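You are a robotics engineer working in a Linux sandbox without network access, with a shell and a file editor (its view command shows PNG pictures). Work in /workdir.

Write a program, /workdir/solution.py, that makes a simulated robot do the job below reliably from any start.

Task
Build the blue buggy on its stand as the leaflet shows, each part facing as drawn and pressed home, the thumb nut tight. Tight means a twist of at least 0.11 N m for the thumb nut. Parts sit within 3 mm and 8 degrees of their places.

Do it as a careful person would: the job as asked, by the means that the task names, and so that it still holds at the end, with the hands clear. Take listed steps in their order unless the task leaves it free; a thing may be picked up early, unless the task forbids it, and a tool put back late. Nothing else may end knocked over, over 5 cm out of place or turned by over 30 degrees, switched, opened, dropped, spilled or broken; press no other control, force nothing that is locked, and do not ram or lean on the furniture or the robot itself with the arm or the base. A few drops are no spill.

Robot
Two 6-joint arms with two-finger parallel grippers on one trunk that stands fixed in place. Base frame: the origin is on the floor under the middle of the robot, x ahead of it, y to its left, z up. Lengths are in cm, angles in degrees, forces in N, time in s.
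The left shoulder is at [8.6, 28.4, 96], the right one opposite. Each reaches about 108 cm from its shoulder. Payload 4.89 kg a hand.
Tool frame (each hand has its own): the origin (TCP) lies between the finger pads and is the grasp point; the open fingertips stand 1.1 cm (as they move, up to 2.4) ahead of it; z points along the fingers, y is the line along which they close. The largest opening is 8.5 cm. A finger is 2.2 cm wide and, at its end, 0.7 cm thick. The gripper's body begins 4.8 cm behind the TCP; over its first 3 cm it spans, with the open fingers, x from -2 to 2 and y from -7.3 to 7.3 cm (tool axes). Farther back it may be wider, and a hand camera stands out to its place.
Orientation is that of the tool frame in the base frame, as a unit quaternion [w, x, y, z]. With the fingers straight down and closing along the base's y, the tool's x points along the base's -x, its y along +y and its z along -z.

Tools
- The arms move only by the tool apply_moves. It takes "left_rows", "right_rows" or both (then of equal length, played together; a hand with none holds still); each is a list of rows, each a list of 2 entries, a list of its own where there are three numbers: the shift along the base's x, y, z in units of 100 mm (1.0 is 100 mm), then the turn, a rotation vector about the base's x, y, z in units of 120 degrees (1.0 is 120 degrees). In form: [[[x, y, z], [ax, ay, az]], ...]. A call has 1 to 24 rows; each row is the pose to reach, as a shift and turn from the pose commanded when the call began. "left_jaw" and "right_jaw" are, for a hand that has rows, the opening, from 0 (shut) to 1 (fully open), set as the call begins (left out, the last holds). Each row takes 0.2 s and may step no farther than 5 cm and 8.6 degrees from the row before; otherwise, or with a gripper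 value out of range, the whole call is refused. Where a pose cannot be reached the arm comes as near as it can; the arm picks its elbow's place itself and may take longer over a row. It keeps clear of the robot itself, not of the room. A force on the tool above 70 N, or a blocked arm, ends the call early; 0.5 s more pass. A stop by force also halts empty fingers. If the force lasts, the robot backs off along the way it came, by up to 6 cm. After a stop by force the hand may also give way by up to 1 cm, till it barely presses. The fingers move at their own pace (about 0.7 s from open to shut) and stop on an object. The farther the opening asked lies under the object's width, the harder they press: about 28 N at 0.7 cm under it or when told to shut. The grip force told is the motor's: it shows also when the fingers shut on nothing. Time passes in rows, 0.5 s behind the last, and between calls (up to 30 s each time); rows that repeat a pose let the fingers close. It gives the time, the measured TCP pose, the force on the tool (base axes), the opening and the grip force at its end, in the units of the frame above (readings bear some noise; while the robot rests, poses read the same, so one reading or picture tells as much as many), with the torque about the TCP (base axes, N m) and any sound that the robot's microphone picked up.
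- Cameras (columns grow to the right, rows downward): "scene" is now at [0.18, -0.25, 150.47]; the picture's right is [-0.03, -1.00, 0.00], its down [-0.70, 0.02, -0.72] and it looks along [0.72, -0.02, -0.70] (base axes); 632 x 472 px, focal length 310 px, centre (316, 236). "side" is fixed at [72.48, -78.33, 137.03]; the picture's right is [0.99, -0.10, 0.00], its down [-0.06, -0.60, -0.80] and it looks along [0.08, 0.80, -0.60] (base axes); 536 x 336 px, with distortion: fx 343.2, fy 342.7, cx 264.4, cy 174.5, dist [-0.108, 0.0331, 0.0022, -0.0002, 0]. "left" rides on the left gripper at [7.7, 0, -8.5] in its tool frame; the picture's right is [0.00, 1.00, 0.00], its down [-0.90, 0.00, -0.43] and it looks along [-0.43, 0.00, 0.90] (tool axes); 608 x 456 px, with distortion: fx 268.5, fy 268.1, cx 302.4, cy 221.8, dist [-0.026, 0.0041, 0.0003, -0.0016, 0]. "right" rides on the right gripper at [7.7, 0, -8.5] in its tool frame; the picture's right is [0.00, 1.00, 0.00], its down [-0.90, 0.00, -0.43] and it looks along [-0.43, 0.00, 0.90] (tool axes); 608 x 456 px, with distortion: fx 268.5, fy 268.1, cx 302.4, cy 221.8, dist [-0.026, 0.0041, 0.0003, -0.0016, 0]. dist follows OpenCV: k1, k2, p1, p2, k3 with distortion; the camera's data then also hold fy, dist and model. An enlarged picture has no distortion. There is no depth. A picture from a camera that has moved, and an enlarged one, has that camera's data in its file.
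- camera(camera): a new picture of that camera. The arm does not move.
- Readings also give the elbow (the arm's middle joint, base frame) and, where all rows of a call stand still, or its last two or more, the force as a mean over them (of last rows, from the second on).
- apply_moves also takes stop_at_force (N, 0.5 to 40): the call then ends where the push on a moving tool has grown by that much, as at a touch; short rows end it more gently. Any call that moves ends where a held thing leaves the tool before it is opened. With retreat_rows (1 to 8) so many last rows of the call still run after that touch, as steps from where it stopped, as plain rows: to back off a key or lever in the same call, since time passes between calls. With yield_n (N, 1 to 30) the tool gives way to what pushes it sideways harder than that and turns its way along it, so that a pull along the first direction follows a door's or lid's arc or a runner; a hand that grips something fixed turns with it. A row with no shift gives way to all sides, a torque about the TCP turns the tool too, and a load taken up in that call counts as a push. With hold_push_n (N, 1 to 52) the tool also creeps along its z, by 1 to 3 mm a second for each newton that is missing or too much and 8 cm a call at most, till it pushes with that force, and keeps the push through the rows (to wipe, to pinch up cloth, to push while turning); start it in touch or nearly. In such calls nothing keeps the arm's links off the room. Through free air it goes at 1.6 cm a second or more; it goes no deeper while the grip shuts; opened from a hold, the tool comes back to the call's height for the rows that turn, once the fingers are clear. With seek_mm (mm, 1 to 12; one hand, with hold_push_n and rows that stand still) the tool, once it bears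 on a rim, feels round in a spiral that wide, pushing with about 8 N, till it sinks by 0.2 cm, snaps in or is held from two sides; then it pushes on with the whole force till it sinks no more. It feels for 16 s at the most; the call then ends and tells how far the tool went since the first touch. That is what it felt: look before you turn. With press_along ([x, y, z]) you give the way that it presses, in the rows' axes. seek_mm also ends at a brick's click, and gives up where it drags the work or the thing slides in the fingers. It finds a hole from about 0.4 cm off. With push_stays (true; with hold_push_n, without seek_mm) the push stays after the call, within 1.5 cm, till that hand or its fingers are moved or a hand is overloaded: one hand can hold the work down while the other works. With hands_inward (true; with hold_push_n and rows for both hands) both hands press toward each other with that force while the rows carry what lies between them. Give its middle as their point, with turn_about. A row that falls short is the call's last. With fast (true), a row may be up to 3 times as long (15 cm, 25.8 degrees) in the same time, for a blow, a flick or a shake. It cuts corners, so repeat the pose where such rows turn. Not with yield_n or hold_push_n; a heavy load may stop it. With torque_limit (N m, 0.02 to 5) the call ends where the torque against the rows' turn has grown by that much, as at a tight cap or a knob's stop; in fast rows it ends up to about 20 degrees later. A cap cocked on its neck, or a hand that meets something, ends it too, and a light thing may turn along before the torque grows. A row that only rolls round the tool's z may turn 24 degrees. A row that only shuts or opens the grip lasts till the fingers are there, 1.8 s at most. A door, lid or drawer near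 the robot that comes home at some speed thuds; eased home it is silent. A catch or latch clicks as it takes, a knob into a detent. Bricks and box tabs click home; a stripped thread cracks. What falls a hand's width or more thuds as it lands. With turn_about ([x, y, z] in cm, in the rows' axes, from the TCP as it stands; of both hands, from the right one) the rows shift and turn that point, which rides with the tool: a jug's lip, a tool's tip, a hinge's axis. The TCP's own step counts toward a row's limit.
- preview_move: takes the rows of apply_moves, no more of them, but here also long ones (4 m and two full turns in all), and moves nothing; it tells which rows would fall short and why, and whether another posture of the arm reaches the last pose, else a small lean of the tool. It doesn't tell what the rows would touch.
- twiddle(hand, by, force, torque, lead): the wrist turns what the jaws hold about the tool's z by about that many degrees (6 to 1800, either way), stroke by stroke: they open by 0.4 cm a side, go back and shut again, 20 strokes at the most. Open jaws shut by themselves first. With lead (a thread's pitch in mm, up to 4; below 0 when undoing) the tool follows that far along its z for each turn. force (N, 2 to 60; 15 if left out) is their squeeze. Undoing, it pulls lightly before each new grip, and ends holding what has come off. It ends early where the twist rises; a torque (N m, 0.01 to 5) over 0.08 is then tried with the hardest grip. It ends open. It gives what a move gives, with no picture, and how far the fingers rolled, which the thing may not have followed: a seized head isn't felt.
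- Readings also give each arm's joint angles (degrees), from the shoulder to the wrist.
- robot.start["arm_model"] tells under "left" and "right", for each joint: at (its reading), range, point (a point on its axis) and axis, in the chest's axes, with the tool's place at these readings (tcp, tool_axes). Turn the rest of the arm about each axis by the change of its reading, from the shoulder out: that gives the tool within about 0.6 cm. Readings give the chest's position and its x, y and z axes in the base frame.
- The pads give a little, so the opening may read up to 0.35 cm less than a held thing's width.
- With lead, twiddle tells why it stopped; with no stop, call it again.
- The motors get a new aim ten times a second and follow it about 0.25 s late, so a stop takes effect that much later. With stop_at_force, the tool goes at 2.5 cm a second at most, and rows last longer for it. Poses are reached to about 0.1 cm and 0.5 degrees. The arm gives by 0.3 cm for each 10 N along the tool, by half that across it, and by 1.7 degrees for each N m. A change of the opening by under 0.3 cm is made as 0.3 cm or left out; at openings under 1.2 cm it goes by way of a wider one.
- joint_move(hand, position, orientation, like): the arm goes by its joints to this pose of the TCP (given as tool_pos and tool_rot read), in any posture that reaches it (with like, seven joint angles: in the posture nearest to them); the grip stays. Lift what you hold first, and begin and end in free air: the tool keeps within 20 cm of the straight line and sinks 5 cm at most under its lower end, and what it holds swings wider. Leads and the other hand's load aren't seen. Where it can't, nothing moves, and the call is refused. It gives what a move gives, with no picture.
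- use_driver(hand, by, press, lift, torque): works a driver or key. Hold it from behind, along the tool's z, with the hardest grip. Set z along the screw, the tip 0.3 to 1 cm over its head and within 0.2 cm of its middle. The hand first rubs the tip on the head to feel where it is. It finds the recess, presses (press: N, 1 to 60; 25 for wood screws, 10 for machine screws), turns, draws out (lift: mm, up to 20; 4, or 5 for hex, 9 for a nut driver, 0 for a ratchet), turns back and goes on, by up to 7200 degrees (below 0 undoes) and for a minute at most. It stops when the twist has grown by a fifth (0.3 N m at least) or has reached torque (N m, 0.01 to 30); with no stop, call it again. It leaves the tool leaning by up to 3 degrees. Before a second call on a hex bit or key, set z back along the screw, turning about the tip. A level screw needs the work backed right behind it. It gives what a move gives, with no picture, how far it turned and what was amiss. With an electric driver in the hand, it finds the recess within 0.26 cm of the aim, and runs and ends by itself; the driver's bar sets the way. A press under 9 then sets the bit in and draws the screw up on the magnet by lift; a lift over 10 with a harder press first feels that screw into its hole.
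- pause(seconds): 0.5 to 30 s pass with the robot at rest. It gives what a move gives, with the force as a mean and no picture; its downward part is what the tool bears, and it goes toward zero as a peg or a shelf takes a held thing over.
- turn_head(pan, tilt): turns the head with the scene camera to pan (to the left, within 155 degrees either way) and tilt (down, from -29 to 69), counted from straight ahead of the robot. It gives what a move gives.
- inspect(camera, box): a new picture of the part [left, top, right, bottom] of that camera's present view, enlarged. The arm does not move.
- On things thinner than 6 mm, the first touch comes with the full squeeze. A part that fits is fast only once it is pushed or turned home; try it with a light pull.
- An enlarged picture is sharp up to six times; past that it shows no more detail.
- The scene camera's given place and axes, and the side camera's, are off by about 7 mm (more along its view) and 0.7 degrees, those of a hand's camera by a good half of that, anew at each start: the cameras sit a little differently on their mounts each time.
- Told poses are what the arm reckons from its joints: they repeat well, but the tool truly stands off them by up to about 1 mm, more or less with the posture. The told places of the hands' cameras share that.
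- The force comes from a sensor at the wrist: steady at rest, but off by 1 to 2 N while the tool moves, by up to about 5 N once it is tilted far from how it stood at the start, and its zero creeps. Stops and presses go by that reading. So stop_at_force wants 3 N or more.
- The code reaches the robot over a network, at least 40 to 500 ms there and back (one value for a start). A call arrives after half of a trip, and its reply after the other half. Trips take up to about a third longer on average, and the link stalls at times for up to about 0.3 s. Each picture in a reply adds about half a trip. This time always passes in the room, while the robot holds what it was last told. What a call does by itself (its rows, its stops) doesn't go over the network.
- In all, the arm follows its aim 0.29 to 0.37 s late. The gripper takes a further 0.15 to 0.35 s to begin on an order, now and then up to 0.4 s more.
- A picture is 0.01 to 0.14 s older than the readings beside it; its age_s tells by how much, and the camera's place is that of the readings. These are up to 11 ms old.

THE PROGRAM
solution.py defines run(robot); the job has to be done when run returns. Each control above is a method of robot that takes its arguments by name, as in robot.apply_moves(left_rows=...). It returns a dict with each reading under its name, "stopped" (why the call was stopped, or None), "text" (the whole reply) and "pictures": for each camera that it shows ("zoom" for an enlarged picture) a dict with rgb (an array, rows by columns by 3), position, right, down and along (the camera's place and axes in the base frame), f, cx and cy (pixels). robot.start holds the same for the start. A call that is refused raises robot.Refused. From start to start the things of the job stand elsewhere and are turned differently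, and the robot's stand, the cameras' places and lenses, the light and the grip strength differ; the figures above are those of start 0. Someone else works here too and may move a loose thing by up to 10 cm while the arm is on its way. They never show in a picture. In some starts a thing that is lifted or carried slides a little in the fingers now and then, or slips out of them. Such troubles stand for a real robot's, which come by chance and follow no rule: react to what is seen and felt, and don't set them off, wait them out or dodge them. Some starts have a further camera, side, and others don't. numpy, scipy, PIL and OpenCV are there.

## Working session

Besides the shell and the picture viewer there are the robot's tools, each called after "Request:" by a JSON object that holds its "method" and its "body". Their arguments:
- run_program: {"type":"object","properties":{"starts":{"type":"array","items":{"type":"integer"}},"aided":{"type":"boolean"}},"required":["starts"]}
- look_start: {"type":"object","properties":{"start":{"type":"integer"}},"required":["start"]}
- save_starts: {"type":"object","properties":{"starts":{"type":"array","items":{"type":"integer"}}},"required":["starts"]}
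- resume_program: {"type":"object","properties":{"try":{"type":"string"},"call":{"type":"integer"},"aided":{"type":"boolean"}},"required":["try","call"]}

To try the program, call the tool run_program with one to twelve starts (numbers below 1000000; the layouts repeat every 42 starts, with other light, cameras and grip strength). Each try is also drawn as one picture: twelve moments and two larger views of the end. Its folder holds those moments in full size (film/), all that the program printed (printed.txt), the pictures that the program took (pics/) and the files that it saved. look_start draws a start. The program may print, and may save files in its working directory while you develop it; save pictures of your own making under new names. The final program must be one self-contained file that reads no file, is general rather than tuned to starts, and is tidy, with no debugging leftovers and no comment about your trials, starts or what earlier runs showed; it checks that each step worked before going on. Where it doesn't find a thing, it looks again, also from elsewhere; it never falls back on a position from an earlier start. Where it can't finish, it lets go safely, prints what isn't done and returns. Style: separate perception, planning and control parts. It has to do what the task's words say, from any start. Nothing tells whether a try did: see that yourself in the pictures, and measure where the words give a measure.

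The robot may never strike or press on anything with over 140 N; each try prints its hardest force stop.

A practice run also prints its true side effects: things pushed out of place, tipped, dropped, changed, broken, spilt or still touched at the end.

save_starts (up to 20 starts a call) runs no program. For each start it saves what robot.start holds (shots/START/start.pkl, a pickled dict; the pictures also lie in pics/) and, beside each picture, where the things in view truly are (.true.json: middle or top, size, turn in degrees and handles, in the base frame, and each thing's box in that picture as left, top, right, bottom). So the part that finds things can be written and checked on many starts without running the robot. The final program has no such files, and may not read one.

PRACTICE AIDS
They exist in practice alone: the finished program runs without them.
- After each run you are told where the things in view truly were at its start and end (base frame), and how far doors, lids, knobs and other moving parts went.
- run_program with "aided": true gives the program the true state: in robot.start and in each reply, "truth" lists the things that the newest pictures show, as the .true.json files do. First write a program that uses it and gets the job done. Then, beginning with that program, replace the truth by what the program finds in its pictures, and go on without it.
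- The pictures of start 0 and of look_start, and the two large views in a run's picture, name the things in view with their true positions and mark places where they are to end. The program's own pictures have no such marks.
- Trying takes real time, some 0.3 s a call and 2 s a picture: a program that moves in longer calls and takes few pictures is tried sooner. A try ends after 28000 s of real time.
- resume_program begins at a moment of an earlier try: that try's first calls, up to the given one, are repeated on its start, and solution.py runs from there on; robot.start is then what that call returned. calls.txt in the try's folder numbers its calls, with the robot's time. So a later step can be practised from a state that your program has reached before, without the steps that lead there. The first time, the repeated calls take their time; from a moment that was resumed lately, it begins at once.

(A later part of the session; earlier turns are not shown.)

```bash
cd /workdir; cat src/00_head.py src/05_geometry.py src/10_kit.py
```

```text
"""Builds the blue buggy on its stand.

The file has six parts: geometry, the kit, perception, planning, control and the job.
Lengths are in cm, angles in degrees, forces in N. A pose is a 4 x 4 matrix.
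"""
import itertools
from dataclasses import dataclass, field
from functools import lru_cache, partial

import cv2
import numpy as np
from numpy.lib.stride_tricks import sliding_window_view
from scipy import ndimage
from scipy.optimize import least_squares
from scipy.spatial import ConvexHull
from scipy.spatial.transform import Rotation


# ======================================================================================
# Geometry
# ======================================================================================

X, Y, Z = np.eye(3)


def norm(v):
    return np.linalg.norm(v, axis=-1)


def dot(a, b):
    return (a * b).sum(-1)


def unit(v):
    v = np.asarray(v, float)
    return v / np.maximum(norm(v), 1e-12)[..., None]


def turn(axis, degrees):
    """The matrix that turns about a unit axis; a stack of them for an array of angles."""
    x, y, z = axis
    cross = np.array([[0, -z, y], [z, 0, -x], [-y, x, 0]])
    radians = np.radians(degrees)[..., None, None]
    return np.eye(3) + np.sin(radians) * cross + (1 - np.cos(radians)) * (cross @ cross)


def rotvec(rot):
    return Rotation.from_matrix(rot).as_rotvec(degrees=True)


def from_rotvec(vector):
    return turn(unit(vector), norm(vector))


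def angle(a, b):
    return np.degrees(np.arccos(np.clip(dot(unit(a), unit(b)), -1, 1)))


def shortest_turn(a, b):
    """The least rotation that takes direction a to direction b."""
    axis = np.cross(a, b)
    if norm(axis) < 1e-9:
        axis = np.cross(a, X if abs(unit(a)[0]) < 0.9 else Y)
    return turn(unit(axis), angle(a, b))


def swing(axis, a, b):
    """The angle about the axis from a to b."""
    return np.degrees(np.arctan2(np.cross(a, b) @ axis, dot(a, b) - (a @ axis) * (b @ axis)))


def rotate(rot, vector):
    return (rot @ np.asarray(vector)[..., None])[..., 0]


def pose(position=(0, 0, 0), rot=np.eye(3)):
    out = np.zeros(np.broadcast_shapes(np.shape(position)[:-1], np.shape(rot)[:-2]) + (4, 4))
    out[..., :3, :3], out[..., :3, 3], out[..., 3, 3] = rot, position, 1
    return out


def inverse(p):
    back = np.swapaxes(p[..., :3, :3], -1, -2)
    return pose(-rotate(back, p[..., :3, 3]), back)


def apply(p, points):
    """The points carried by a pose; for a stack of poses, one set of points for each."""
    origin = p[:3, 3] if p.ndim == 2 else p[:, None, :3, 3]
    return np.asarray(points) @ np.swapaxes(p[..., :3, :3], -1, -2) + origin


def shifted(p, shift):
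    return pose(p[..., :3, 3] + shift, p[..., :3, :3])


def squared(axes):
    """The rotation nearest to three roughly square axes."""
    u, _, v = np.linalg.svd(np.transpose(axes))
    return u @ v


def grid(*ticks):
    return np.stack(np.meshgrid(*ticks, indexing='ij'), -1).reshape(-1, len(ticks))


def twisted(p, twist):
    """The pose moved by a shift and turned about its own origin (radians, outer axes)."""
    return pose(p[:3, 3] + twist[:3], from_rotvec(np.degrees(twist[3:])) @ p[:3, :3])


def twist_between(a, b):
    return np.r_[b[:3, 3] - a[:3, 3], np.radians(rotvec(b[:3, :3] @ a[:3, :3].T))]


def apart(a, b):
    """Distance and angle between two poses."""
    twist = twist_between(a, b)
    return norm(twist[:3]), np.degrees(norm(twist[3:]))


def sphere_points(count):
    k = np.arange(count) + 0.5
    z, around = 1 - 2 * k / count, k * np.pi * (3 - 5 ** 0.5)
    return np.c_[np.sqrt(1 - z * z) * np.cos(around), np.sqrt(1 - z * z) * np.sin(around), z]


@dataclass
class Solid:
    """A convex piece: the hull of its corners, grown by the radius of its rounded edges."""
    corners: np.ndarray
    paint: str
    rounding: float = 0.0


def box(xs, ys, zs, paint, rounding=0.0):
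    spans = [(min(s) + rounding, max(s) - rounding) for s in (xs, ys, zs)]
    return Solid(grid(*spans).astype(float), paint, rounding)


def about(middle, half):
    return middle - half, middle + half


def disc(axis, centre, radius, span, paint, sides=20):
    return lathe(axis, centre, [(radius, place) for place in span], paint, sides)


def lathe(axis, centre, profile, paint, sides=20):
    """A solid of revolution about axis 0, 1 or 2; the profile lists (radius, place)."""
    around = np.arange(sides) * 2 * np.pi / sides
    ring = np.c_[np.cos(around), np.sin(around)] * (1 + 3.3 / sides ** 2)
    rings = [np.insert(centre + radius * ring, axis, place, axis=1) for radius, place in profile]
    return Solid(np.concatenate(rings), paint)


def walls(xs, ys, zs, thickness, paint):
    """Four walls whose outside spans xs and ys."""
    (x0, x1), (y0, y1) = sorted(xs), sorted(ys)
    return [box((x0, x1), (y0, y0 + thickness), zs, paint),
            box((x0, x1), (y1 - thickness, y1), zs, paint),
            box((x0, x0 + thickness), (y0 + thickness, y1 - thickness), zs, paint),
            box((x1 - thickness, x1), (y0 + thickness, y1 - thickness), zs, paint)]


def decal(face, outward=1):
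    """The span of a printed mark through the face that it lies on."""
    return face - 0.06 * outward, face + 0.004 * outward


class Shape:
    """A union of solids, sampled along its edges and over its skin."""

    CREASE = np.cos(np.radians(24))

    def __init__(self, solids, spacing=0.1):
        self.solids, self.spacing = solids, spacing
        self.paints = np.array([PAINTS.index(s.paint) for s in solids])
        self.roundings = np.array([s.rounding for s in solids])
        self.corners = np.concatenate([s.corners for s in solids])
        self.hulls = [ConvexHull(s.corners) for s in solids]
        planes = [h.equations[np.unique(h.equations.round(5), axis=0, return_index=True)[1]]
                  - [0, 0, 0, s.rounding] for h, s in zip(self.hulls, solids)]
        self.solid_planes, self.planes = planes, np.concatenate(planes)
        self.first_plane = np.cumsum([0] + [len(p) for p in planes[:-1]])
        self._sample_edges()
        self._sample_skin()
        grow = np.repeat(self.roundings, [len(s.corners) for s in solids])[:, None]
        outer = np.concatenate([self.corners + grow * d for d in (X, Y, Z, -X, -Y, -Z)])
        self.outline = outer[ConvexHull(outer).vertices]
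        self.middle = (self.outline.min(0) + self.outline.max(0)) / 2
        self.radius = norm(self.outline - self.middle).max()

    def depths(self, points):
        """How far each point lies inside each solid."""
        heights = points @ self.planes[:, :3].T + self.planes[:, 3]
        return -np.maximum.reduceat(heights, self.first_plane, axis=1)

    def _paint_at(self, points, own):
        """The paint of another solid that holds each point, or -1."""
        inside = self.depths(points) > 0
        inside[np.arange(len(points)), own] = False
        return np.where(inside.any(1), self.paints[inside.argmax(1)], -1)

    def _sample_edges(self):
        rows, first = [], 0
        for own, hull in enumerate(self.hulls):
            for face, side in itertools.product(range(len(hull.simplices)), range(3)):
                other = hull.neighbors[face, side]
                a, b = hull.equations[face, :3], hull.equations[other, :3]
                if other < face or a @ b > 0.99999:
                    continue
                ends = np.delete(hull.simplices[face], side)
                length = norm(hull.points[ends[1]] - hull.points[ends[0]])
                count = int(length / self.spacing + (0.5 if length < 0.08 else 1))
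                rows += [(*(ends + first), (k + 0.5) / count, own, *a, *b) for k in range(count)]
            first += len(hull.points)
        rows = np.array(rows)
        ends, along, own = rows[:, :2].astype(int), rows[:, 2:3], rows[:, 3].astype(int)
        a, b = rows[:, 4:7], rows[:, 7:]
        points = self.corners[ends[:, 0]] * (1 - along) + self.corners[ends[:, 1]] * along
        grow = self.roundings[own][:, None]
        beyond = self._paint_at(points + unit(a + b) * (grow + 0.028), own)
        beside = [self._paint_at(points + p * grow + 0.028 * unit(p - q), own)
                  for p, q in ((a, b), (b, a))]
        buried = (beyond >= 0) & (beside[0] >= 0) & (beside[1] >= 0)
        seam = (beyond < 0) & ((beside[0] == self.paints[own]) | (beside[1] == self.paints[own]))
        keep = np.random.default_rng(0).permutation(np.flatnonzero(~buried & ~seam))
        self.edge_ends, self.edge_along = ends[keep], along[keep]
        self.edge_points, self.edge_solid = points[keep], own[keep]
        self.edge_faces = a[keep], b[keep]
        self.edge_ways = unit(np.cross(a, b))[keep]
        self.edge_border = (np.maximum(*beside) >= 0)[keep]
        self.edge_sharp = (dot(a, b) < self.CREASE)[keep] & (grow[keep, 0] < 0.09)

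    def _sample_skin(self):
        chance, rows = np.random.default_rng(1), []
        for own, hull in enumerate(self.hulls):
            triangles = hull.points[hull.simplices]
            areas = norm(np.cross(triangles[:, 1] - triangles[:, 0],
                                  triangles[:, 2] - triangles[:, 0])) / 2
            count = int(areas.sum() / (2 * self.spacing) ** 2) + 1
            picks = chance.choice(len(areas), count, p=areas / areas.sum())
            points = np.einsum('nk,nkd->nd', chance.dirichlet((1, 1, 1), count), triangles[picks])
            normals = hull.equations[picks, :3]
            rows.append(np.c_[points + normals * self.roundings[own], normals, [own] * count])
        rows = chance.permutation(np.concatenate(rows))
        rows = rows[self._paint_at(rows[:, :3] + 0.002 * rows[:, 3:6], rows[:, 6].astype(int)) < 0]
        self.skin_points, self.skin_normals = rows[:, :3], rows[:, 3:6]
        self.skin_solid = rows[:, 6].astype(int)

    def hides(self, points, eye, own=None):
        """Which points the shape hides from the eye; a point's own solid doesn't count."""
        normals = self.planes[:, :3].astype(np.float32)
        heights = points.astype(np.float32) @ normals.T + (self.planes[:, 3] + 0.012).astype('f')
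        slopes = (eye - points).astype(np.float32) @ normals.T + np.float32(1e-9)
        crossing = -heights / slopes
        enter = np.maximum.reduceat(np.where(slopes < 0, crossing, 0), self.first_plane, axis=1)
        leave = np.minimum.reduceat(np.where(slopes > 0, crossing, 1), self.first_plane, axis=1)
        hit = np.maximum(enter, 0) < leave
        if own is not None:
            hit[np.arange(len(points)), own] = False
        return hit.any(1)

    def contour(self, eye, most=500):
        """The edge samples seen from the eye: indices, places, sideways normals, weights."""
        a, b = self.edge_faces
        rays = unit(eye - self.edge_points)
        facing_a, facing_b = dot(rays, a) > 0, dot(rays, b) > 0
        rim = facing_a != facing_b
        across = np.cross(rays, self.edge_ways)
        drawn = (rim | (facing_a & self.edge_sharp)) & (norm(across) > 0.3)
        seen = np.flatnonzero(drawn)[:2 * most]
        outward, across = unit(a + b)[seen], unit(across[seen])
        across *= np.where(dot(across, outward) < 0, -1, 1)[:, None]
        points = self.edge_points[seen] + self.roundings[self.edge_solid[seen]][:, None] * \
            np.where(rim[seen, None], across, outward)
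        free = np.flatnonzero(~self.hides(points, eye, self.edge_solid[seen]))[:most]
        seen = seen[free]
        weights = np.where(rim[seen] | self.edge_border[seen], 1.0, 0.5)
        return seen, points[free], across[free], weights

    def skin(self, eye, most=300):
        """The skin samples seen from the eye, and their paints."""
        facing = dot(unit(eye - self.skin_points), self.skin_normals)
        seen = np.flatnonzero(facing > 0.25)[:2 * most]
        seen = seen[~self.hides(self.skin_points[seen], eye, self.skin_solid[seen])][:most]
        return self.skin_points[seen], self.paints[self.skin_solid[seen]]


# ======================================================================================
# The kit: what its parts look like, how they can be held, and where they belong
# ======================================================================================
# Each part is drawn as it sits on the buggy: x to the rear, y to the robot's left, z up.

# Hue, chroma and log brightness against the bare table, and the spread of each.
PAINT_COLOURS = {
    'table': (0, 0.0, -0.08, 0.012, 0.012, 0.2),
    'card': (53, 0.153, -0.32, 0.017, 0.011, 0.3),
    'pink': (20, 0.135, -0.3, 0.025, 0.018, 0.45),
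    'black': (0, 0.0, -1.2, 0.04, 0.03, 0.35),
    'white': (48, 0.02, 0.36, 0.02, 0.013, 0.18),
    'silver': (60, 0.03, -0.3, 0.3, 0.3, 3.0),
    'red': (30, 0.47, -0.6, 0.11, 0.025, 0.38),
    'orange': (49, 0.35, -0.45, 0.045, 0.018, 0.45),
    'yellow': (70, 0.34, -0.35, 0.05, 0.025, 0.45),
    'gold': (62, 0.27, -0.6, 0.09, 0.03, 0.4),
    'green': (166, 0.19, -0.65, 0.08, 0.028, 0.3),
    'teal': (-149, 0.2, -0.45, 0.06, 0.018, 0.33),
    'blue': (-114, 0.25, -0.4, 0.06, 0.025, 0.3),
}
PAINTS = list(PAINT_COLOURS)
SIDES = {'right': -1, 'left': 1}
BOTH = (-1, 1)
STAND_HEIGHT = 4.7
CARD_THICKNESS = 0.6
ROOM_TO_WALL = 72


def pin_row(x, count, zs):
    return [box(about(x, 0.032), about(0.254 * (k - (count - 1) / 2), 0.032), zs, 'gold')
            for k in range(count)]


def pole_marks(x, y, arm, stroke, face):
    """A minus at y and a plus opposite it."""
    return [solid for s in BOTH for solid in (
        box(about(x, stroke), about(s * y, arm), decal(face), 'white'),
        box((x + s * stroke, x + s * arm), about(-y, stroke), decal(face), 'white'))]


def chassis_solids():
    plate = [(x, s * y, z) for x, y in ((-10, 3.8), (-9.3, 5), (10, 5)) for s in BOTH
             for z in (0, -0.3)]
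    solids = [Solid(np.array(plate, float), 'blue')]
    for s in BOTH:
        solids += walls((-0.585, 6.385), (s * 2.525, s * 4.978), (0, 0.68), 0.23, 'black')
        solids += walls(about(-8.5, 0.565), about(s * 3.8, 0.565), (0, 1), 0.24, 'black')
        for centre in ((-4.6, s * 2.45), (-2.8, s * 2.45)):
            solids += [disc(2, centre, 0.3, (0, 0.8), 'white', 16),
                       lathe(2, centre, [(0.145, 0.8), (0.145, 1.13), (0.07, 1.3)], 'white', 16)]
    return solids + walls(about(8.3, 1.223), about(0, 3.078), (0, 1.18), 0.23, 'black') + [
        box(about(8.3, 1.11), (-3.1, -2.88), (0, 1.21), 'red'),
        box(about(-8.5, 0.155), about(0, 0.54), (0, 0.85), 'black'),
        box(about(0.5, 0.155), about(0, 0.795), (0.3, 1.14), 'black'),
        box(about(0.5, 0.45), about(0, 0.99), (0, 0.3), 'black'),
        box(about(3.9, 0.49), about(0, 0.49), (0, 2.88), 'black'),
        lathe(2, (3.9, 0), [(0.25, 2.88), (0.25, 3.84), (0.15, 4)], 'silver', 16),
        box((-4.19, -3.21), (3.17, 4.64), decal(0), 'white'),
        *[box(about(8.3, 0.35), about(y, 0.2), decal(0), 'gold') for y in (-0.8, 0, 0.8)],
        *pole_marks(8.3, 3.8, 0.37, 0.1, 0)]


def stand_solids():
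    solids = [box((-9.5, 10.9), about(0, 6.2), (-STAND_HEIGHT, -4), 'black'),
              box((-9.2, -7.4), about(0, 1.5), (-4, -0.3), 'card'),
              box((10.06, 10.7), about(0, 3), (-4, 0.3), 'card')]
    for x, s in itertools.product((-4.3, 9.1), BOTH):
        solids += [box(about(x, 0.8), (s * 3, s * 5.8), (-4, -0.3), 'card'),
                   box(about(x, 0.8), (s * 5.07, s * 5.8), (-0.3, 0.3), 'card')]
    return solids


def card_solids(side):
    def block(x, y, half_x, half_y, top):
        return box(about(x, half_x), about(y, half_y), (CARD_THICKNESS, top), 'pink')

    solids = [box((-11.5, 11.5), (-10, 10), (0, CARD_THICKNESS), 'card'),
              block(-8.2, -side * 6.8, 0.69, 0.69, 1.7),
              *walls((3.35, 10.45), (side * 3.98, side * 6.52), (CARD_THICKNESS, 1.05), 0.25, 'pink'),
              *walls((4.6, 9.4), (-side * 2.98, -side * 6.02), (CARD_THICKNESS, 1.15), 0.35, 'pink')]
    if side < 0:
        return solids + [block(-0.8, -5.2, 2.15, 2.28, 1.7), block(-8.2, -6.4, 0.5, 1.1, 1.7)]
    return solids + [block(-0.8, 5, 1.6, 2.27, 1.7), block(-1.3, -4.5, 0.4, 1.9, 2.2),
                     block(-0.6, -4.5, 0.3, 0.88, 1.7), block(-8.2, 0.5, 1.48, 0.48, 1.38),
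                     block(-8.2, 6.5, 1.48, 0.48, 1.38)]


def motor_solids():
    """The right motor, about its shaft; turned over, it is the left one."""
    return [box((-2.61, 1.09), about(0, 0.95), about(0, 1.1), 'yellow', 0.14),
            box((-4.81, -2.61), about(0, 0.745), about(0, 1.015), 'silver', 0.5),
            box((-5.03, -2.61), about(0, 0.82), about(0, 0.29), 'white', 0.05),
            box((-5.31, -4.82), about(0, 0.753), about(0, 1.005), 'black', 0.2),
            lathe(1, (0, 0), [(0.268, -0.95), (0.268, -2.12), (0.158, -2.257)], 'white', 16)]


def clamp_solids():
    return [solid for s in BOTH for solid in (
        box(about(0, 1), (s * 0.545, s * 4.7), about(0, 0.395), 'white'),
        box((s * 0.545, s), about(0, 0.545), about(0, 0.395), 'white'))]


def nut_solids():
    return [disc(2, (0, 0), 1.18, (-0.5, 0.5), 'red', 24), disc(2, (0, 0), 0.69, (-1, -0.5), 'red'),
            disc(2, (0, 0), 0.27, decal(0.5), 'black', 16),
            disc(2, (0, 0), 0.27, decal(-1, -1), 'black', 16)]


def wheel_solids():
    """The right wheel, with its spokes toward -y."""
    lip = [(2.08, 0.66), (2.793, 0.66), (2.793, 0.78), (2.58, 1.08), (2.08, 1.08)]
    lip = lathe(1, (0, 0), lip, 'black', 32).corners.reshape(5, 32, 3)
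    return [lathe(1, (0, 0), [(2.58, -1.08), (2.795, -0.78), (2.795, 0.68)], 'black', 32),
            disc(1, (0, 0), 2.125, decal(-1.08, -1), 'yellow', 32),
            disc(1, (0, 0), 1.85, decal(-1.085, -1), 'gold', 32),
            disc(1, (0, 0), 2.13, (0.58, 0.945), 'yellow', 32),
            disc(1, (0, 0), 0.595, (0.945, 1.095), 'yellow', 16),
            disc(1, (0, 0), 0.27, decal(1.095), 'gold', 12),
            *[Solid(lip[:, [k - 1, k]].reshape(-1, 3), 'black') for k in range(32)]]


def controller_solids():
    return [box(about(0, 2.105), about(0, 2.805), (-0.16, 0), 'green'),
            box(about(-1.905, 0.14), about(0, 1.58), (0, 0.9), 'black'),
            box(about(1.905, 0.14), about(0, 2.08), (0, 0.9), 'black'),
            box(about(0, 0.485), (1.63, 3), (0, 0.67), 'silver'),
            box(about(0, 0.31), (-1.68, 0.875), (0, 0.58), 'black'),
            disc(2, (1.06, 1), 0.22, (0, 0.54), 'black', 12),
            *[disc(2, centre, 0.16, decal(0), 'black', 12)
              for centre in grid((-0.9, 0.9), (-2.45, 2.45))]]


def shield_solids():
    solids = [box(about(0, 2.1), about(0, 2.6), (-0.16, 0), 'red'),
              box(about(0, 1.095), (-0.42, 1.62), (0, 1.085), 'black'),
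              box(about(0, 1.25), (-2.37, -1.73), (0, 0.69), 'blue'),
              box(about(0, 1.25), (-2.37, -1.84), (0.69, 0.98), 'blue'),
              *[disc(2, (x, -1.07), 0.22, (0, 0.705), 'black', 12) for x in BOTH]]
    for x, pins in ((-1.905, 12), (1.905, 16)):
        solids += [box(about(x, 0.125), about(0, 0.127 * pins), (-0.41, -0.16), 'black'),
                   box(about(x, 0.032), about(0, 0.127 * pins - 0.095), (-1.01, -0.41), 'gold')]
    return solids


def battery_solids():
    return [box(about(0, 0.952), about(0, 2.785), about(0, 1.39), 'orange', 0.2),
            box(about(0, 0.96), (-2.81, -2.5), (0.13, 1.41), 'red', 0.12),
            *[box(decal(s * 0.952, s), about(0, 2.205), about(0, 0.805), 'white') for s in BOTH],
            *[box(about(0, 0.35), about(y, 0.2), decal(-1.39, -1), 'gold') for y in (-0.8, 0, 0.8)],
            *pole_marks(0, 2, 0.29, 0.085, 1.39)]


def receiver_solids():
    return [box(about(0, 0.69), about(0, 1.29), about(0, 0.745), 'black', 0.08),
            box(about(0, 0.12), about(0, 0.765), (-1, -0.745), 'black'),
            box(about(0, 0.555), about(0, 1.1), decal(0.745), 'white'),
            *pin_row(0, 6, (-1.6, -1))]


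def sensor_solids():
    solids = [box(about(0, 0.08), about(0, 2.25), about(0, 1.045), 'teal'),
              box((0.08, 0.275), about(0, 1.7), about(0, 0.695), 'black'),
              box(about(0, 0.125), about(0, 0.505), (-1.3, -1.045), 'black'),
              *pin_row(0, 4, (-1.9, -1.3))]
    for centre in ((-1.3, 0), (1.3, 0)):
        solids += [disc(0, centre, 0.795, (-1.19, -0.08), 'silver'),
                   disc(0, centre, 0.645, decal(-1.19, -1), 'black')]
    return solids


def lamp_solids():
    return [lathe(0, (0, 0), [(0.795, -0.7), (0.8, 0.3), (0.6, 0.9)], 'white'),
            lathe(0, (0, 0), [(0.67, -0.7), (0.5, -0.83)], 'yellow'),
            box(about(0.095, 0.545), about(0, 0.54), (-1.25, -0.76), 'white', 0.03),
            box(about(0.095, 0.293), about(0, 0.293), (-2.05, -1.25), 'white')]


@dataclass
class Pinch:
    """Two faces for the pads, across one axis of a block; holds are tried at every step round it."""
    axis: int
    spans: tuple
    cost: float = 0.0
    step: float = 7.5


@dataclass(eq=False)
class Kind:
    """A sort of part.

    It is told from afar by its key paint. It lies still with one of its rests turned upward.
    It may turn about its axle, or by one of its turns, and look and fit the same.
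    If it has a mark, only that orange spot on its top tells it from its half turn.
    A finger presses it home at its press points.
    """
    shape: Shape
    key_paint: str
    pinches: list
    rests: list
    press_points: list
    axle: np.ndarray = None
    turns: tuple = (np.eye(3),)
    mark: tuple = None

    def twins(self, where, step=20):
        """The poses that are as good as this one; about an axle, the first has its x level."""
        if self.axle is None:
            return where @ pose(rot=np.array(self.turns))
        level = np.cross(self.axle, where[2, :3])
        first = swing(self.axle, X, level if norm(level) > 0.1 else where[1, :3])
        return where @ pose(rot=turn(self.axle, first + np.arange(0, 360, step)))

    def nearest_twin(self, where, goal):
        """The twin of a pose that is least turned from the goal."""
        return max(self.twins(where, 1), key=lambda twin: np.sum(twin[:3, :3] * goal[:3, :3]))


MOTOR = Kind(
    Shape(motor_solids()), 'yellow',
    [Pinch(1, ((-2.5, -0.6), about(0, 0.95), about(0, 0.95))),
     Pinch(2, ((-2.5, -0.3), about(0, 0.8), about(0, 1.1)), 1),
     Pinch(0, ((-5.31, 1.09), about(0, 0.55), about(0, 0.8)), 3)],
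    [Z, -Z, -Y], [(-1.7, 0, 0)])
CLAMP = Kind(
    Shape(clamp_solids()), 'white',
    [Pinch(0, (about(0, 1), about(0, 1.1), about(0, 0.35))),
     Pinch(2, (about(0, 0.95), (1, 3.2), about(0, 0.395)), 3)],
    [Z], [(0, -2.6, 0), (0, 2.6, 0)], turns=(np.eye(3), turn(X, 180), turn(Y, 180), turn(Z, 180)))
NUT = Kind(
    Shape(nut_solids()), 'red',
    [Pinch(0, (about(0, 1.19), (0, 0), about(0, 0.45)), step=3)],
    [Z, -Z, Y, unit((0, 1, 1))], [], axle=Z)
WHEEL = Kind(
    Shape(wheel_solids(), 0.13), 'yellow',
    [Pinch(0, (about(0, 2.8), about(0, 0.75), (0, 0))),
     Pinch(1, (about(0, 1), about(0, 1.08), (1.2, 2.4)), 4)],
    [-Y, Y, Z], [(0, 0, 0)], axle=Y)
CONTROLLER = Kind(
    Shape(controller_solids()), 'green',
    [Pinch(0, (about(0, 2.105), about(0, 1.1), (-0.16, 0))),
     Pinch(0, (about(0, 2.045), about(0, 1.1), (0.15, 0.9)), 2),
     Pinch(1, (about(0, 0.48), (-2.805, 3), (-0.16, 0.1)), 3)],
    [Z], [(0, -0.9, 0), (0, 2.2, 0)])
SHIELD = Kind(
    Shape(shield_solids()), 'red',
    [Pinch(0, (about(0, 2.1), about(0, 1.1), (-0.16, 0)), 1),
     Pinch(1, (about(0, 1.1), about(0, 2.6), (-0.16, 0)), 1),
     Pinch(0, (about(0, 1.095), (-0.4, 1.6), (0.15, 1.05)), 1),
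     Pinch(1, (about(0, 1), (-2.37, 1.62), (0.15, 0.95)))],
    [Z], [(0, 0.3, 0)])
BATTERY = Kind(
    Shape(battery_solids()), 'orange',
    [Pinch(0, (about(0, 0.952), about(0, 1.1), about(0, 1.2))),
     Pinch(1, (about(0, 0.75), about(0, 2.8), about(0, 1.2)), 0.5),
     Pinch(2, (about(0, 0.75), about(0, 1.1), about(0, 1.39)))],
    [Z, X, -X, -Z], [(0, 0, 0)])
RECEIVER = Kind(
    Shape(receiver_solids(), 0.08), 'black',
    [Pinch(0, (about(0, 0.69), about(0, 1.2), about(0, 0.67))),
     Pinch(1, (about(0, 0.6), about(0, 1.29), about(0, 0.67))),
     Pinch(2, ((0, 0), about(0, 0.63), (-1.6, 0.745)), 4)],
    [X, -X, Y, -Y, -Z], [(0, 0, 0)], mark=(0, 0.72, 0.75))
SENSOR = Kind(
    Shape(sensor_solids(), 0.08), 'teal',
    [Pinch(1, (about(0, 0.08), about(0, 2.25), about(0, 1))),
     Pinch(0, ((-1.19, 0.275), about(0, 1), about(0, 0.6)), 0.5),
     Pinch(2, ((0, 0), about(0, 0.38), (-1.9, 1.045)), 6)],
    [X, -X], [(0, 0, 0)])
LAMP = Kind(
    Shape(lamp_solids(), 0.08), 'white',
    [Pinch(0, ((-0.83, 0.9), about(0, 0.4), about(0, 0.4))),
     Pinch(1, ((-0.65, 0.3), about(0, 0.8), (0, 0)), 1),
     Pinch(2, ((-0.2, 0.3), (0, 0), (-2.05, 0.8)), 3)],
    [Y, -Y, -X, X], [(0.1, 0, 0)])

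CHASSIS = Shape(chassis_solids(), 0.12)
STAND = Shape(stand_solids(), 0.4)
CARDS = {side: Shape(card_solids(sign), 0.3) for side, sign in SIDES.items()}


@dataclass(eq=False)
class Slot:
    """A place on the chassis, and the part for it.

    The part goes in along the way: loosely for the lead-in, then closely for the depth. Over the
    last of that, the bite, it has to be pressed till it snaps, or screwed on with a pitch (mm).
    It comes with the card on one side, in a holder at a known pose on it, or loose.
    """
    name: str
    kind: Kind
    place: np.ndarray
    depth: float
    bite: float
    side: str
    holder: np.ndarray = None
    way: np.ndarray = field(default_factory=lambda: -Z)
    pitch: float = 0.0
    lead_in: float = 0.0

    @property
    def sideways(self):
        return self.way[2] == 0

    @property
    def snaps(self):
        return self.bite > 0 and not self.pitch

    @property
    def hover(self):
        """How far from home the part is held to be lined up."""
        return self.depth + self.lead_in + 1.1

    @property
    def mouth(self):
        """How far from home the part is at most once it has entered."""
        return self.depth - 0.17


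OVER = turn(X, 180)
SLOTS = [
    Slot('right motor', MOTOR, pose((5.01, -3.75, 1.1)), 0.68, 0, 'right', pose((9, -5.25, 1.7))),
    Slot('left motor', MOTOR, pose((5.01, 3.75, 1.1), OVER), 0.68, 0, 'left',
         pose((9, 5.25, 1.7), OVER)),
    Slot('motor clamp', CLAMP, pose((3.9, 0, 2.6)), 0.68, 0, 'left', pose((-8.2, 3.5, 1.8)),
         lead_in=1.12),
    Slot('thumb nut', NUT, pose((3.9, 0, 4)), 1.0, 0.38, 'right', pitch=0.8),
    Slot('right wheel', WHEEL, pose((5.01, -6.24, 1.1)), 0.65, 0.25, 'right',
         pose((7, 4.5, 3.4)), Y, lead_in=0.3),
    Slot('left wheel', WHEEL, pose((5.01, 6.24, 1.1), OVER), 0.65, 0.25, 'left',
         pose((7, -4.5, 3.4), OVER), -Y, lead_in=0.3),
    Slot('controller', CONTROLLER, pose((-3.7, 0, 0.96)), 0.5, 0.15, 'left', pose((-0.8, 5, 1.86))),
    Slot('driver shield', SHIELD, pose((-3.7, 0, 2.25)), 0.6, 0.42, 'right'),
    Slot('battery pack', BATTERY, pose((8.3, 0, 1.4)), 1.2, 0.22, 'right'),
    Slot('receiver', RECEIVER, pose((0.5, 0, 2.14)), 0.6, 0.3, 'right'),
    Slot('distance sensor', SENSOR, pose((-8.5, 0, 2.15)), 0.6, 0.22, 'left'),
    Slot('right lamp', LAMP, pose((-8.595, -3.8, 2.25)), 0.8, 0.35, 'right'),
    Slot('left lamp', LAMP, pose((-8.595, 3.8, 2.25)), 0.8, 0.35, 'left'),
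]


# The gripper, in the tool frame.
FULL_OPENING = 8.5
PAD_HALF_WIDTH, PAD_LENGTH = 1.1, 3.75
WRIST_RADIUS, ARM_RADIUS = 6.0, 11.0
DOWN = np.diag([-1.0, 1.0, -1.0])
TOWARD_CAMERA = unit((7.7, 0, -10))


def fingertip(gap):
    """How far the fingertips stand ahead of the tool's centre at this opening."""
    return np.sqrt(5.75 ** 2 - (gap / 2 - 0.55) ** 2) - 3.3


def finger_solids(gap, sweep=0.0):
    """The pads and their backings, with the room that they sweep in opening a little."""
    tip, inner, outer = fingertip(gap), gap / 2, gap / 2 + sweep
    outline = [(0.8, tip), (1.02, tip - 0.08), (1.1, tip - 0.3), (1.1, tip - PAD_LENGTH)]
    return [solid for s in BOTH for solid in (
        Solid(np.array([(t * x, s * y, z) for x, z in outline for t in BOTH
                        for y in (inner, outer + 0.75)]), 'black'),
        box(about(0, 0.8), (s * (inner + 0.7), s * (outer + 1.35)), (tip - PAD_LENGTH, tip - 0.5),
            'black'))]


def hand_solids(gap):
    """The linkage, the body with its fittings, and the camera."""
    tip, half = fingertip(gap), gap / 2
    linkage = [(1.35, half + 0.05, tip - 3.75), (1.35, half + 1.4, tip - 3.5),
               (1.2, half + 3.1, tip - 4.3), (1.2, 6.3 + 0.25 * half, -7.2 - 0.5 * half),
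               (1.95, half * 0.7 + 1.6, tip - 6), (1.95, 4, -10), (1.95, 0.6, -7)]
    return [Solid(np.array([(t * x, s * y, z) for x, y, z in linkage for t in BOTH]), 'black')
            for s in BOTH] + [
        box(about(0, 1.95), about(0, 4.2), (-10.5, -4.8), 'black'),
        disc(2, (0, 0), 4, (-21, -10.2), 'black', 12),
        box((-5.4, -3), about(0, 1.6), (-12.3, -8.8), 'black'),
        box((-4.7, -3), about(0, 0.7), (-18.5, -17.1), 'black'),
        box((3.5, 9.7), about(0, 1.55), (-12.4, -8.7), 'black')]


@lru_cache(64)
def gripper_shape(gap):
    """What a hand's own camera sees of it."""
    return Shape(finger_solids(gap) + hand_solids(gap)[:3], 1.0)
```

```bash
cd /workdir; cat src/20_views.py src/22_search.py
```

```text
# ======================================================================================
# Perception
# ======================================================================================

def told_pose(picture):
    return pose(picture['position'], squared([picture[k] for k in ('right', 'down', 'along')]))


def in_sight(points, eye, things):
    """Which points none of the things hides from the eye."""
    seen = np.ones(len(points), bool)
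    rays = unit(points - eye)
    for shape, where in things:
        near = norm(np.cross(rays, apply(where, shape.middle) - eye)) < shape.radius
        near = np.flatnonzero(near & seen)
        if len(near):
            back = inverse(where)
            seen[near] = ~shape.hides(apply(back, points[near]), apply(back, eye))
    return seen


class Camera:
    """A camera's lens, and what is learnt about it: its error on its mount, its colour cast."""

    def __init__(self, picture):
        self.focal, self.centre = picture['f'], np.array([picture['cx'], picture['cy']])
        self.size = np.array(picture['rgb'].shape[1::-1])
        self.error = np.eye(4)
        self.white = None

    def box_around(self, told, point, half):
        """The part of the picture that reaches half a width to either side of a point."""
        local = apply(inverse(told @ self.error), point)
        depth = max(local[2], 1)
        reach = np.minimum(half * self.focal / depth * np.array([1, 0.75]), self.size / 2 - 1)
        middle = np.clip(local[:2] / depth * self.focal + self.centre, reach, self.size - reach)
        return [int(edge) for edge in (*(middle - reach), *(middle + reach))]


class View:
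    """An enlarged picture, with the things that may stand between it and what it shows."""

    def __init__(self, picture, camera, blockers=()):
        self.camera, self.blockers = camera, list(blockers)
        self.rgb = np.asarray(picture['rgb'], np.float32)
        self.focal, self.centre = picture['f'], np.array([picture['cx'], picture['cy']]) - 0.5
        self.told = told_pose(picture)
        self.size = np.array(self.rgb.shape[1::-1])

    @property
    def pose(self):
        return self.told @ self.camera.error

    @property
    def eye(self):
        return self.pose[:3, 3]

    def project(self, points):
        local = apply(inverse(self.pose), points)
        return local[..., :2] / np.maximum(local[..., 2:], 0.1) * self.focal + self.centre

    def on_level(self, pixels, height):
        """Where the rays through some pixels meet a level plane."""
        flat = (np.asarray(pixels, float) - self.centre) / self.focal
        rays = np.concatenate([flat, np.ones_like(flat[..., :1])], -1) @ self.pose[:3, :3].T
        return self.eye + rays * (height - self.eye[2]) / np.minimum(rays[..., 2:], -1e-3)

    def scale(self, point):
        """Pixels to the cm at a point."""
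        return self.focal / max((point - self.eye) @ self.pose[:3, 2], 0.1)

    def shows(self, points, others=()):
        """Which points lie in the picture with no blocker or other thing before them."""
        pixels = self.project(points)
        seen = np.all((pixels > 3) & (pixels < self.size - 4), axis=1)
        seen[seen] = in_sight(points[seen], self.eye, [*self.blockers, *others])
        return seen

    def sample(self, pixels, image=None):
        pixels = pixels.astype(np.float32)
        return cv2.remap(self.rgb if image is None else image, pixels[..., 0], pixels[..., 1],
                         cv2.INTER_LINEAR, borderMode=cv2.BORDER_REPLICATE)


@dataclass
class EdgeHits:
    """Model edges in one view, and the steps in colour found on either side of them."""
    index: np.ndarray
    normals: np.ndarray
    levers: np.ndarray
    weights: np.ndarray
    offsets: np.ndarray
    strengths: np.ndarray
    pixel: float

    def match(self, twist, spread):
        """Each edge's likeliest offset after the twist, and how far to trust it."""
        moved = self.levers @ twist
        spread = max(spread, 0.8 * self.pixel)
        odds = self.strengths * np.exp(-0.5 * ((self.offsets - moved[:, None]) / spread) ** 2)
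        best = odds.argmax(1)[:, None]
        odds, offsets = (np.take_along_axis(v, best, 1)[:, 0] for v in (odds, self.offsets))
        return offsets, self.weights * odds


def find_edges(view, shape, where, reach, others=(), most=400):
    """Looks for steps in colour within reach of the shape's edges."""
    index, points, normals, weights = shape.contour(apply(inverse(where), view.eye), most)
    points, normals = apply(where, points), normals @ where[:3, :3].T
    seen = view.shows(points, others) & view.shows(points + 0.06 * normals, others)
    index, points, normals, weights = index[seen], points[seen], normals[seen], weights[seen]
    levers = np.c_[normals, np.cross(points - where[:3, 3], normals)]
    pixel = 1 / view.scale(apply(where, shape.middle))
    if not len(points):
        return EdgeHits(index, normals, levers, weights, np.zeros((0, 1)), np.zeros((0, 1)), pixel)
    step = max(0.75 * pixel, reach / 22)
    offsets = np.arange(-int(reach / step) - 4, int(reach / step) + 5) * step
    at = view.project(points)
    across = (view.project(points + 0.01 * normals) - at) / 0.01
    along = unit(across) @ [[0, 1], [-1, 0]] * 1.5
    lines = at[:, None] + offsets[None, :, None] * across[:, None]
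    colours = sum(view.sample(lines + k * along[:, None]) for k in (-1, 0, 1)) / 3
    fine = ndimage.gaussian_filter1d(colours, 1.1, axis=1, order=1, mode='nearest')
    level = ndimage.gaussian_filter1d(colours.mean(2), 3, axis=1, mode='nearest')
    slope = norm(fine)
    left, middle, right = slope[:, :-2], slope[:, 1:-1], slope[:, 2:]
    peak = (middle > left) & (middle >= right)
    between = 0.5 * (left - right) / np.minimum(left - 2 * middle + right, -1e-6)
    contrast = np.maximum(middle - 1.2, 0) / (level[:, 1:-1] + 40)
    strengths = np.where(peak, contrast / (contrast + 0.025), 0)
    top = np.argsort(-strengths, axis=1)[:, :6]
    places = np.take_along_axis(offsets[1:-1] + step * np.clip(between, -1, 1), top, 1)
    return EdgeHits(index, normals, levers, weights, places,
                    np.take_along_axis(strengths, top, 1), pixel)


@dataclass
class Fit:
    """A pose found in pictures, how well it fits, and how sharply they fix it."""
    pose: np.ndarray
    edges: float
    information: np.ndarray
    seen: int
    paint: float = 0.0

    @property
    def score(self):
        return self.edges + self.paint

    @property
    def good(self):
        return self.edges > 0.42 and self.paint > 0.3 and self.score > 0.95

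    @property
    def confirmed(self):
        """Whether it bears out an expected pose; for that the edges do, where glare spoils colours."""
        return self.good or self.edges > 0.6 and self.seen > 50

    @property
    def evidence(self):
        return self.edges + 0.15 * np.log1p(self.seen)


def belief(where, shift, degrees, axes=np.eye(3)):
    """A prior: the pose, known to about these shifts along and angles about some axes."""
    spreads = np.r_[shift * np.ones(3), np.radians(degrees) * np.ones(3)]
    frame = np.kron(np.eye(2), axes) / spreads
    return where, frame @ frame.T


def levelled(where):
    return pose(where[:3, 3], shortest_turn(where[:3, 2], Z) @ where[:3, :3])


def refine(views, shape, where, spread=0.2, prior=None, others=(), most=400):
    """Fits the shape's edges to the pictures, starting from a pose about spread off.

    The prior is a pose and the information matrix of a twist away from it.
    """
    loose = np.diag([1.0] * 3 + [shape.radius ** 2] * 3)
    spreads = [s for s in (0.3, 0.18, 0.1) if s <= spread] + [0.055, 0.035]
    for wide in spreads:
        hits = [find_edges(v, shape, where, 2.5 * wide, others, most) for v in views]
        levers = np.concatenate([h.levers for h in hits])
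        twist = np.zeros(6)
        for narrow in np.linspace(1, 0.6, 5) * wide:
            offsets, trust = np.concatenate([h.match(twist, narrow) for h in hits], axis=1)
            information = (levers.T * trust) @ levers / 0.15 ** 2
            matrix, vector = information + 4 * loose, levers.T @ (trust * offsets) / 0.15 ** 2
            if prior is not None:
                matrix, vector = matrix + prior[1], vector + prior[1] @ twist_between(where, prior[0])
            twist = np.linalg.solve(matrix, vector)
        where = twisted(where, twist)
    found = sum(h.match(twist, 0.035)[1].sum() for h in hits)
    return Fit(where, found / max(sum(h.weights.sum() for h in hits), 20), information, len(levers))


def colour_features(rgb):
    """Two chroma coordinates and the log of the brightness, for table-balanced colours."""
    red, green, blue = np.moveaxis(rgb, -1, 0)
    total = red + green + blue + 0.25
    return np.stack([(red - green) / total, (red + green - 2 * blue) / (2 * total),
                     np.log(total / 3.25)], -1)


@lru_cache(None)
def paint_table():
    """For a grid of balanced colours, the chance of each paint."""
    levels = (np.arange(64) + 0.5) / 28
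    features = colour_features(np.stack(np.meshgrid(levels, levels, levels, indexing='ij'), -1))
    odds = []
    for name in PAINTS:
        hue, chroma, light, *spreads = PAINT_COLOURS[name]
        local = (features @ turn(Z, hue) - [chroma, 0, light]) / spreads
        odds.append((1 + (local ** 2).sum(-1) / 8) ** -5.5 / np.prod(spreads))
    odds = np.stack(odds, -1).reshape(-1, len(PAINTS))
    return (odds / (odds.sum(1, keepdims=True) + 0.05)).astype(np.float32)


def paint_chances(view, rgb):
    cells = np.minimum(rgb / view.camera.white * 28, 63).astype(int)
    return paint_table()[(cells[..., 0] * 64 + cells[..., 1]) * 64 + cells[..., 2]]


def learn_white(views):
    """Takes the bare table's colour in some pictures of one camera as its white."""
    colours = np.concatenate([v.rgb[::3, ::3].reshape(-1, 3) for v in views])
    grey = colours[np.ptp(colours, axis=1) < 0.25 * colours.max(1)]
    grey = grey[grey.mean(1) > 0.65 * np.percentile(grey.mean(1), 80)]
    views[0].camera.white = np.median(grey, axis=0)


def paint_weights(paints):
    """Weights of skin samples that give small patches of colour a fair say."""
    weights = (np.bincount(paints, minlength=1)[paints] + 4.0) ** -0.5
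    return np.where(paints == PAINTS.index('silver'), 0, weights)


def paint_match(views, shape, where, others=()):
    """How well the colours in the pictures agree with the shape at this pose."""
    total, weight = 0.0, 1.0
    for view in views:
        points, paints = shape.skin(apply(inverse(where), view.eye))
        points = apply(where, points)
        seen = view.shows(points, others)
        if seen.any():
            colours = view.sample(view.project(points[seen])[None])[0]
            weights = paint_weights(paints[seen])
            total += weights @ paint_chances(view, colours)[np.arange(seen.sum()), paints[seen]]
            weight += weights.sum()
    return total / weight


def judge(views, shape, where, spread=0.2, prior=None, others=(), most=400):
    """Refines a pose, and scores its colours as well."""
    fit = refine(views, shape, where, spread, prior, others, most)
    fit.paint = paint_match(views, shape, fit.pose, others)
    return fit


class Finder:
    """Searches pictures for one shape over many rotations, by sliding point templates."""

    EDGE_POINTS, SKIN_POINTS, HALO_POINTS, BINS = 60, 36, 14, 8
    SIGHTS = sphere_points(320)

    def __init__(self, shape, cell):
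        self.shape, self.cell = shape, cell
        self.main_paint = np.bincount(shape.paints[shape.skin_solid]).argmax()
        self.templates = {}

    def _template(self, sight):
        """Edge, skin and halo points as seen along one sight line, with normals and paints."""
        if sight not in self.templates:
            shape, chance = self.shape, np.random.default_rng(sight)
            eye = shape.middle + self.SIGHTS[sight] * max(30, 4 * shape.radius)
            _, edges, normals, weights = shape.contour(eye, 300)
            halo = edges + 2 * self.cell * normals
            halo = halo[~shape.hides(2 * halo - eye, eye)]
            skin, paints = shape.skin(eye)
            picks = [chance.choice(len(w), n, len(w) < 2 * n, w / w.sum()) for w, n in (
                (weights ** 2, self.EDGE_POINTS), (paint_weights(paints) + 1e-6, self.SKIN_POINTS),
                (np.ones(len(halo)), self.HALO_POINTS))]
            points = np.concatenate([edges[picks[0]], skin[picks[1]], halo[picks[2]]])
            self.templates[sight] = points - shape.middle, normals[picks[0]], paints[picks[1]]
        return self.templates[sight]

    def _responses(self, view, centre, axes, half):
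        """Maps of edge direction and of paint, on a grid square to the line of sight."""
        fine = int(np.clip(self.cell * view.scale(centre) / 1.5, 1, 4))
        size = 2 * half + 1
        ticks = ((np.arange(size * fine) + 0.5) / fine - size / 2) * self.cell
        grid = centre + ticks[None, :, None] * axes[0] + ticks[:, None, None] * axes[1]
        blur = max(0.7, 0.4 * self.cell * view.scale(centre) / fine)
        rgb = view.sample(view.project(grid), cv2.GaussianBlur(view.rgb, (0, 0), blur))
        level = cv2.blur(rgb.mean(2), (5, 5)) + 40
        dx, dy = (cv2.Sobel(rgb, cv2.CV_32F, *d) / 8 for d in ((1, 0), (0, 1)))
        xx, yy, xy = ((p * q).sum(2) for p, q in ((dx, dx), (dy, dy), (dx, dy)))
        contrast = np.maximum(np.sqrt(xx + yy) - 1.2, 0) / level
        strength, direction = contrast / (contrast + 0.04), 0.5 * np.arctan2(2 * xy, xx - yy)
        maps = [strength * np.cos(direction - k * np.pi / self.BINS) ** 8 for k in range(self.BINS)]
        chances = paint_chances(view, rgb)
        maps += [*np.moveaxis(chances, -1, 0), 1 - chances[..., self.main_paint]]
        maps = np.array(maps).reshape(-1, size, fine, size, fine)
        maps = np.concatenate([maps[:self.BINS].max((2, 4)), maps[self.BINS:].mean((2, 4))])
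        return (100 * maps + 150 * ndimage.maximum_filter(maps, (1, 3, 3))).astype(np.uint8)

    def _slide(self, view, centre, rotations, shifts):
        """The score of each rotation at each shift across the line of sight."""
        toward, distance = unit(view.eye - centre), norm(view.eye - centre)
        across = unit(np.cross(toward, view.pose[:3, 1]))
        axes = np.array([across, np.cross(toward, across), toward])
        reach = int(1.15 * self.shape.radius / self.cell) + 4
        windows = sliding_window_view(self._responses(view, centre, axes, reach + shifts),
                                      (2 * shifts + 1,) * 2, axis=(1, 2))
        sights, which = np.unique((toward @ rotations @ self.SIGHTS.T).argmax(1), return_inverse=True)
        points, normals, paints = (np.array(t)[which] for t in zip(*map(self._template, sights)))
        onto = (axes @ rotations).transpose(0, 2, 1)
        points, normals = points @ onto, normals @ onto
        cells = np.rint(points[..., :2] / (1 - points[..., 2:] / distance) / self.cell).astype(int)
        cells = np.clip(cells + reach, 0, 2 * reach)
        bins = np.rint(np.arctan2(normals[..., 1], normals[..., 0]) / np.pi * self.BINS).astype(int)
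        halo = np.full((len(rotations), self.HALO_POINTS), self.BINS + len(PAINTS))
        channels = np.concatenate([bins % self.BINS, self.BINS + paints, halo], axis=1)
        scores = np.zeros((len(rotations), 2 * shifts + 1, 2 * shifts + 1), np.uint16)
        for k in range(channels.shape[1]):
            scores += windows[channels[:, k], cells[:, k, 1], cells[:, k, 0]]
        return scores, axes

    def guesses(self, views, centre, reach, rotations, places, count):
        """The best distinct poses; places gives, for a rotation, where the middle may lie."""
        shifts = int((reach + 0.5) / self.cell) + 1
        slid = [self._slide(view, centre, rotations, shifts) for view in views]
        found = []
        for k in np.argsort(-sum(s.max((1, 2)).astype(int) for s, _ in slid))[:400]:
            middles = places(rotations[k])
            total = np.zeros(len(middles))
            for view, (scores, axes) in zip(views, slid):
                local = (middles - centre) @ axes.T
                cells = local[:, :2] / (1 - local[:, 2:] / norm(view.eye - centre)) / self.cell
                cells = np.rint(cells).astype(int) + shifts
                inside = np.all((cells >= 0) & (cells <= 2 * shifts), axis=1)
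                total[inside] += scores[k, cells[inside, 1], cells[inside, 0]]
            origin = middles[total.argmax()] - rotations[k] @ self.shape.middle
            found.append((total.max(), pose(origin, rotations[k])))
        chosen = []
        for _, where in sorted(found, key=lambda f: -f[0]):
            if all(np.sum(where[:3, :3] * c[:3, :3]) < 2.88 or
                   norm(where[:3, 3] - c[:3, 3]) > 4 * self.cell for c in chosen):
                chosen.append(where)
                if len(chosen) == count:
                    break
        return chosen

    def best(self, views, guesses, others=()):
        fits = [judge(views, self.shape, where, 2 * self.cell, None, others, 160)
                for where in guesses]
        fits = sorted(fits, key=lambda fit: -fit.score)[:3]
        return max((judge(views, self.shape, fit.pose, 0.2, None, others) for fit in fits),
                   key=lambda fit: fit.score)

    def lying(self, views, centre, reach, rotations, floors, count=14, others=()):
        """The best fit with the middle over a place near centre and the foot on one of the floors."""
        ticks = np.arange(-reach, reach + 1e-6, self.cell)
        feet = grid(ticks + centre[0], ticks + centre[1], floors)
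        outline = self.shape.outline - self.shape.middle
        return self.best(views, self.guesses(views, centre, reach, rotations,
                                             lambda rot: feet - Z * (outline @ rot[2]).min(),
                                             count), others)


def spins(ups, step):
    """The rotations that turn one of these directions of a part upward, at every heading."""
    return np.concatenate([turn(Z, np.arange(0, 360, step)) @ shortest_turn(up, Z) for up in ups])


@lru_cache(None)
def finder(shape):
    return Finder(shape, 0.2 if shape.radius < 8 else 0.4)


@lru_cache(None)
def any_rotation():
    return np.concatenate([spins(sphere_points(90), 15), spins([X, -X, Y, -Y, Z, -Z], 10)])
```

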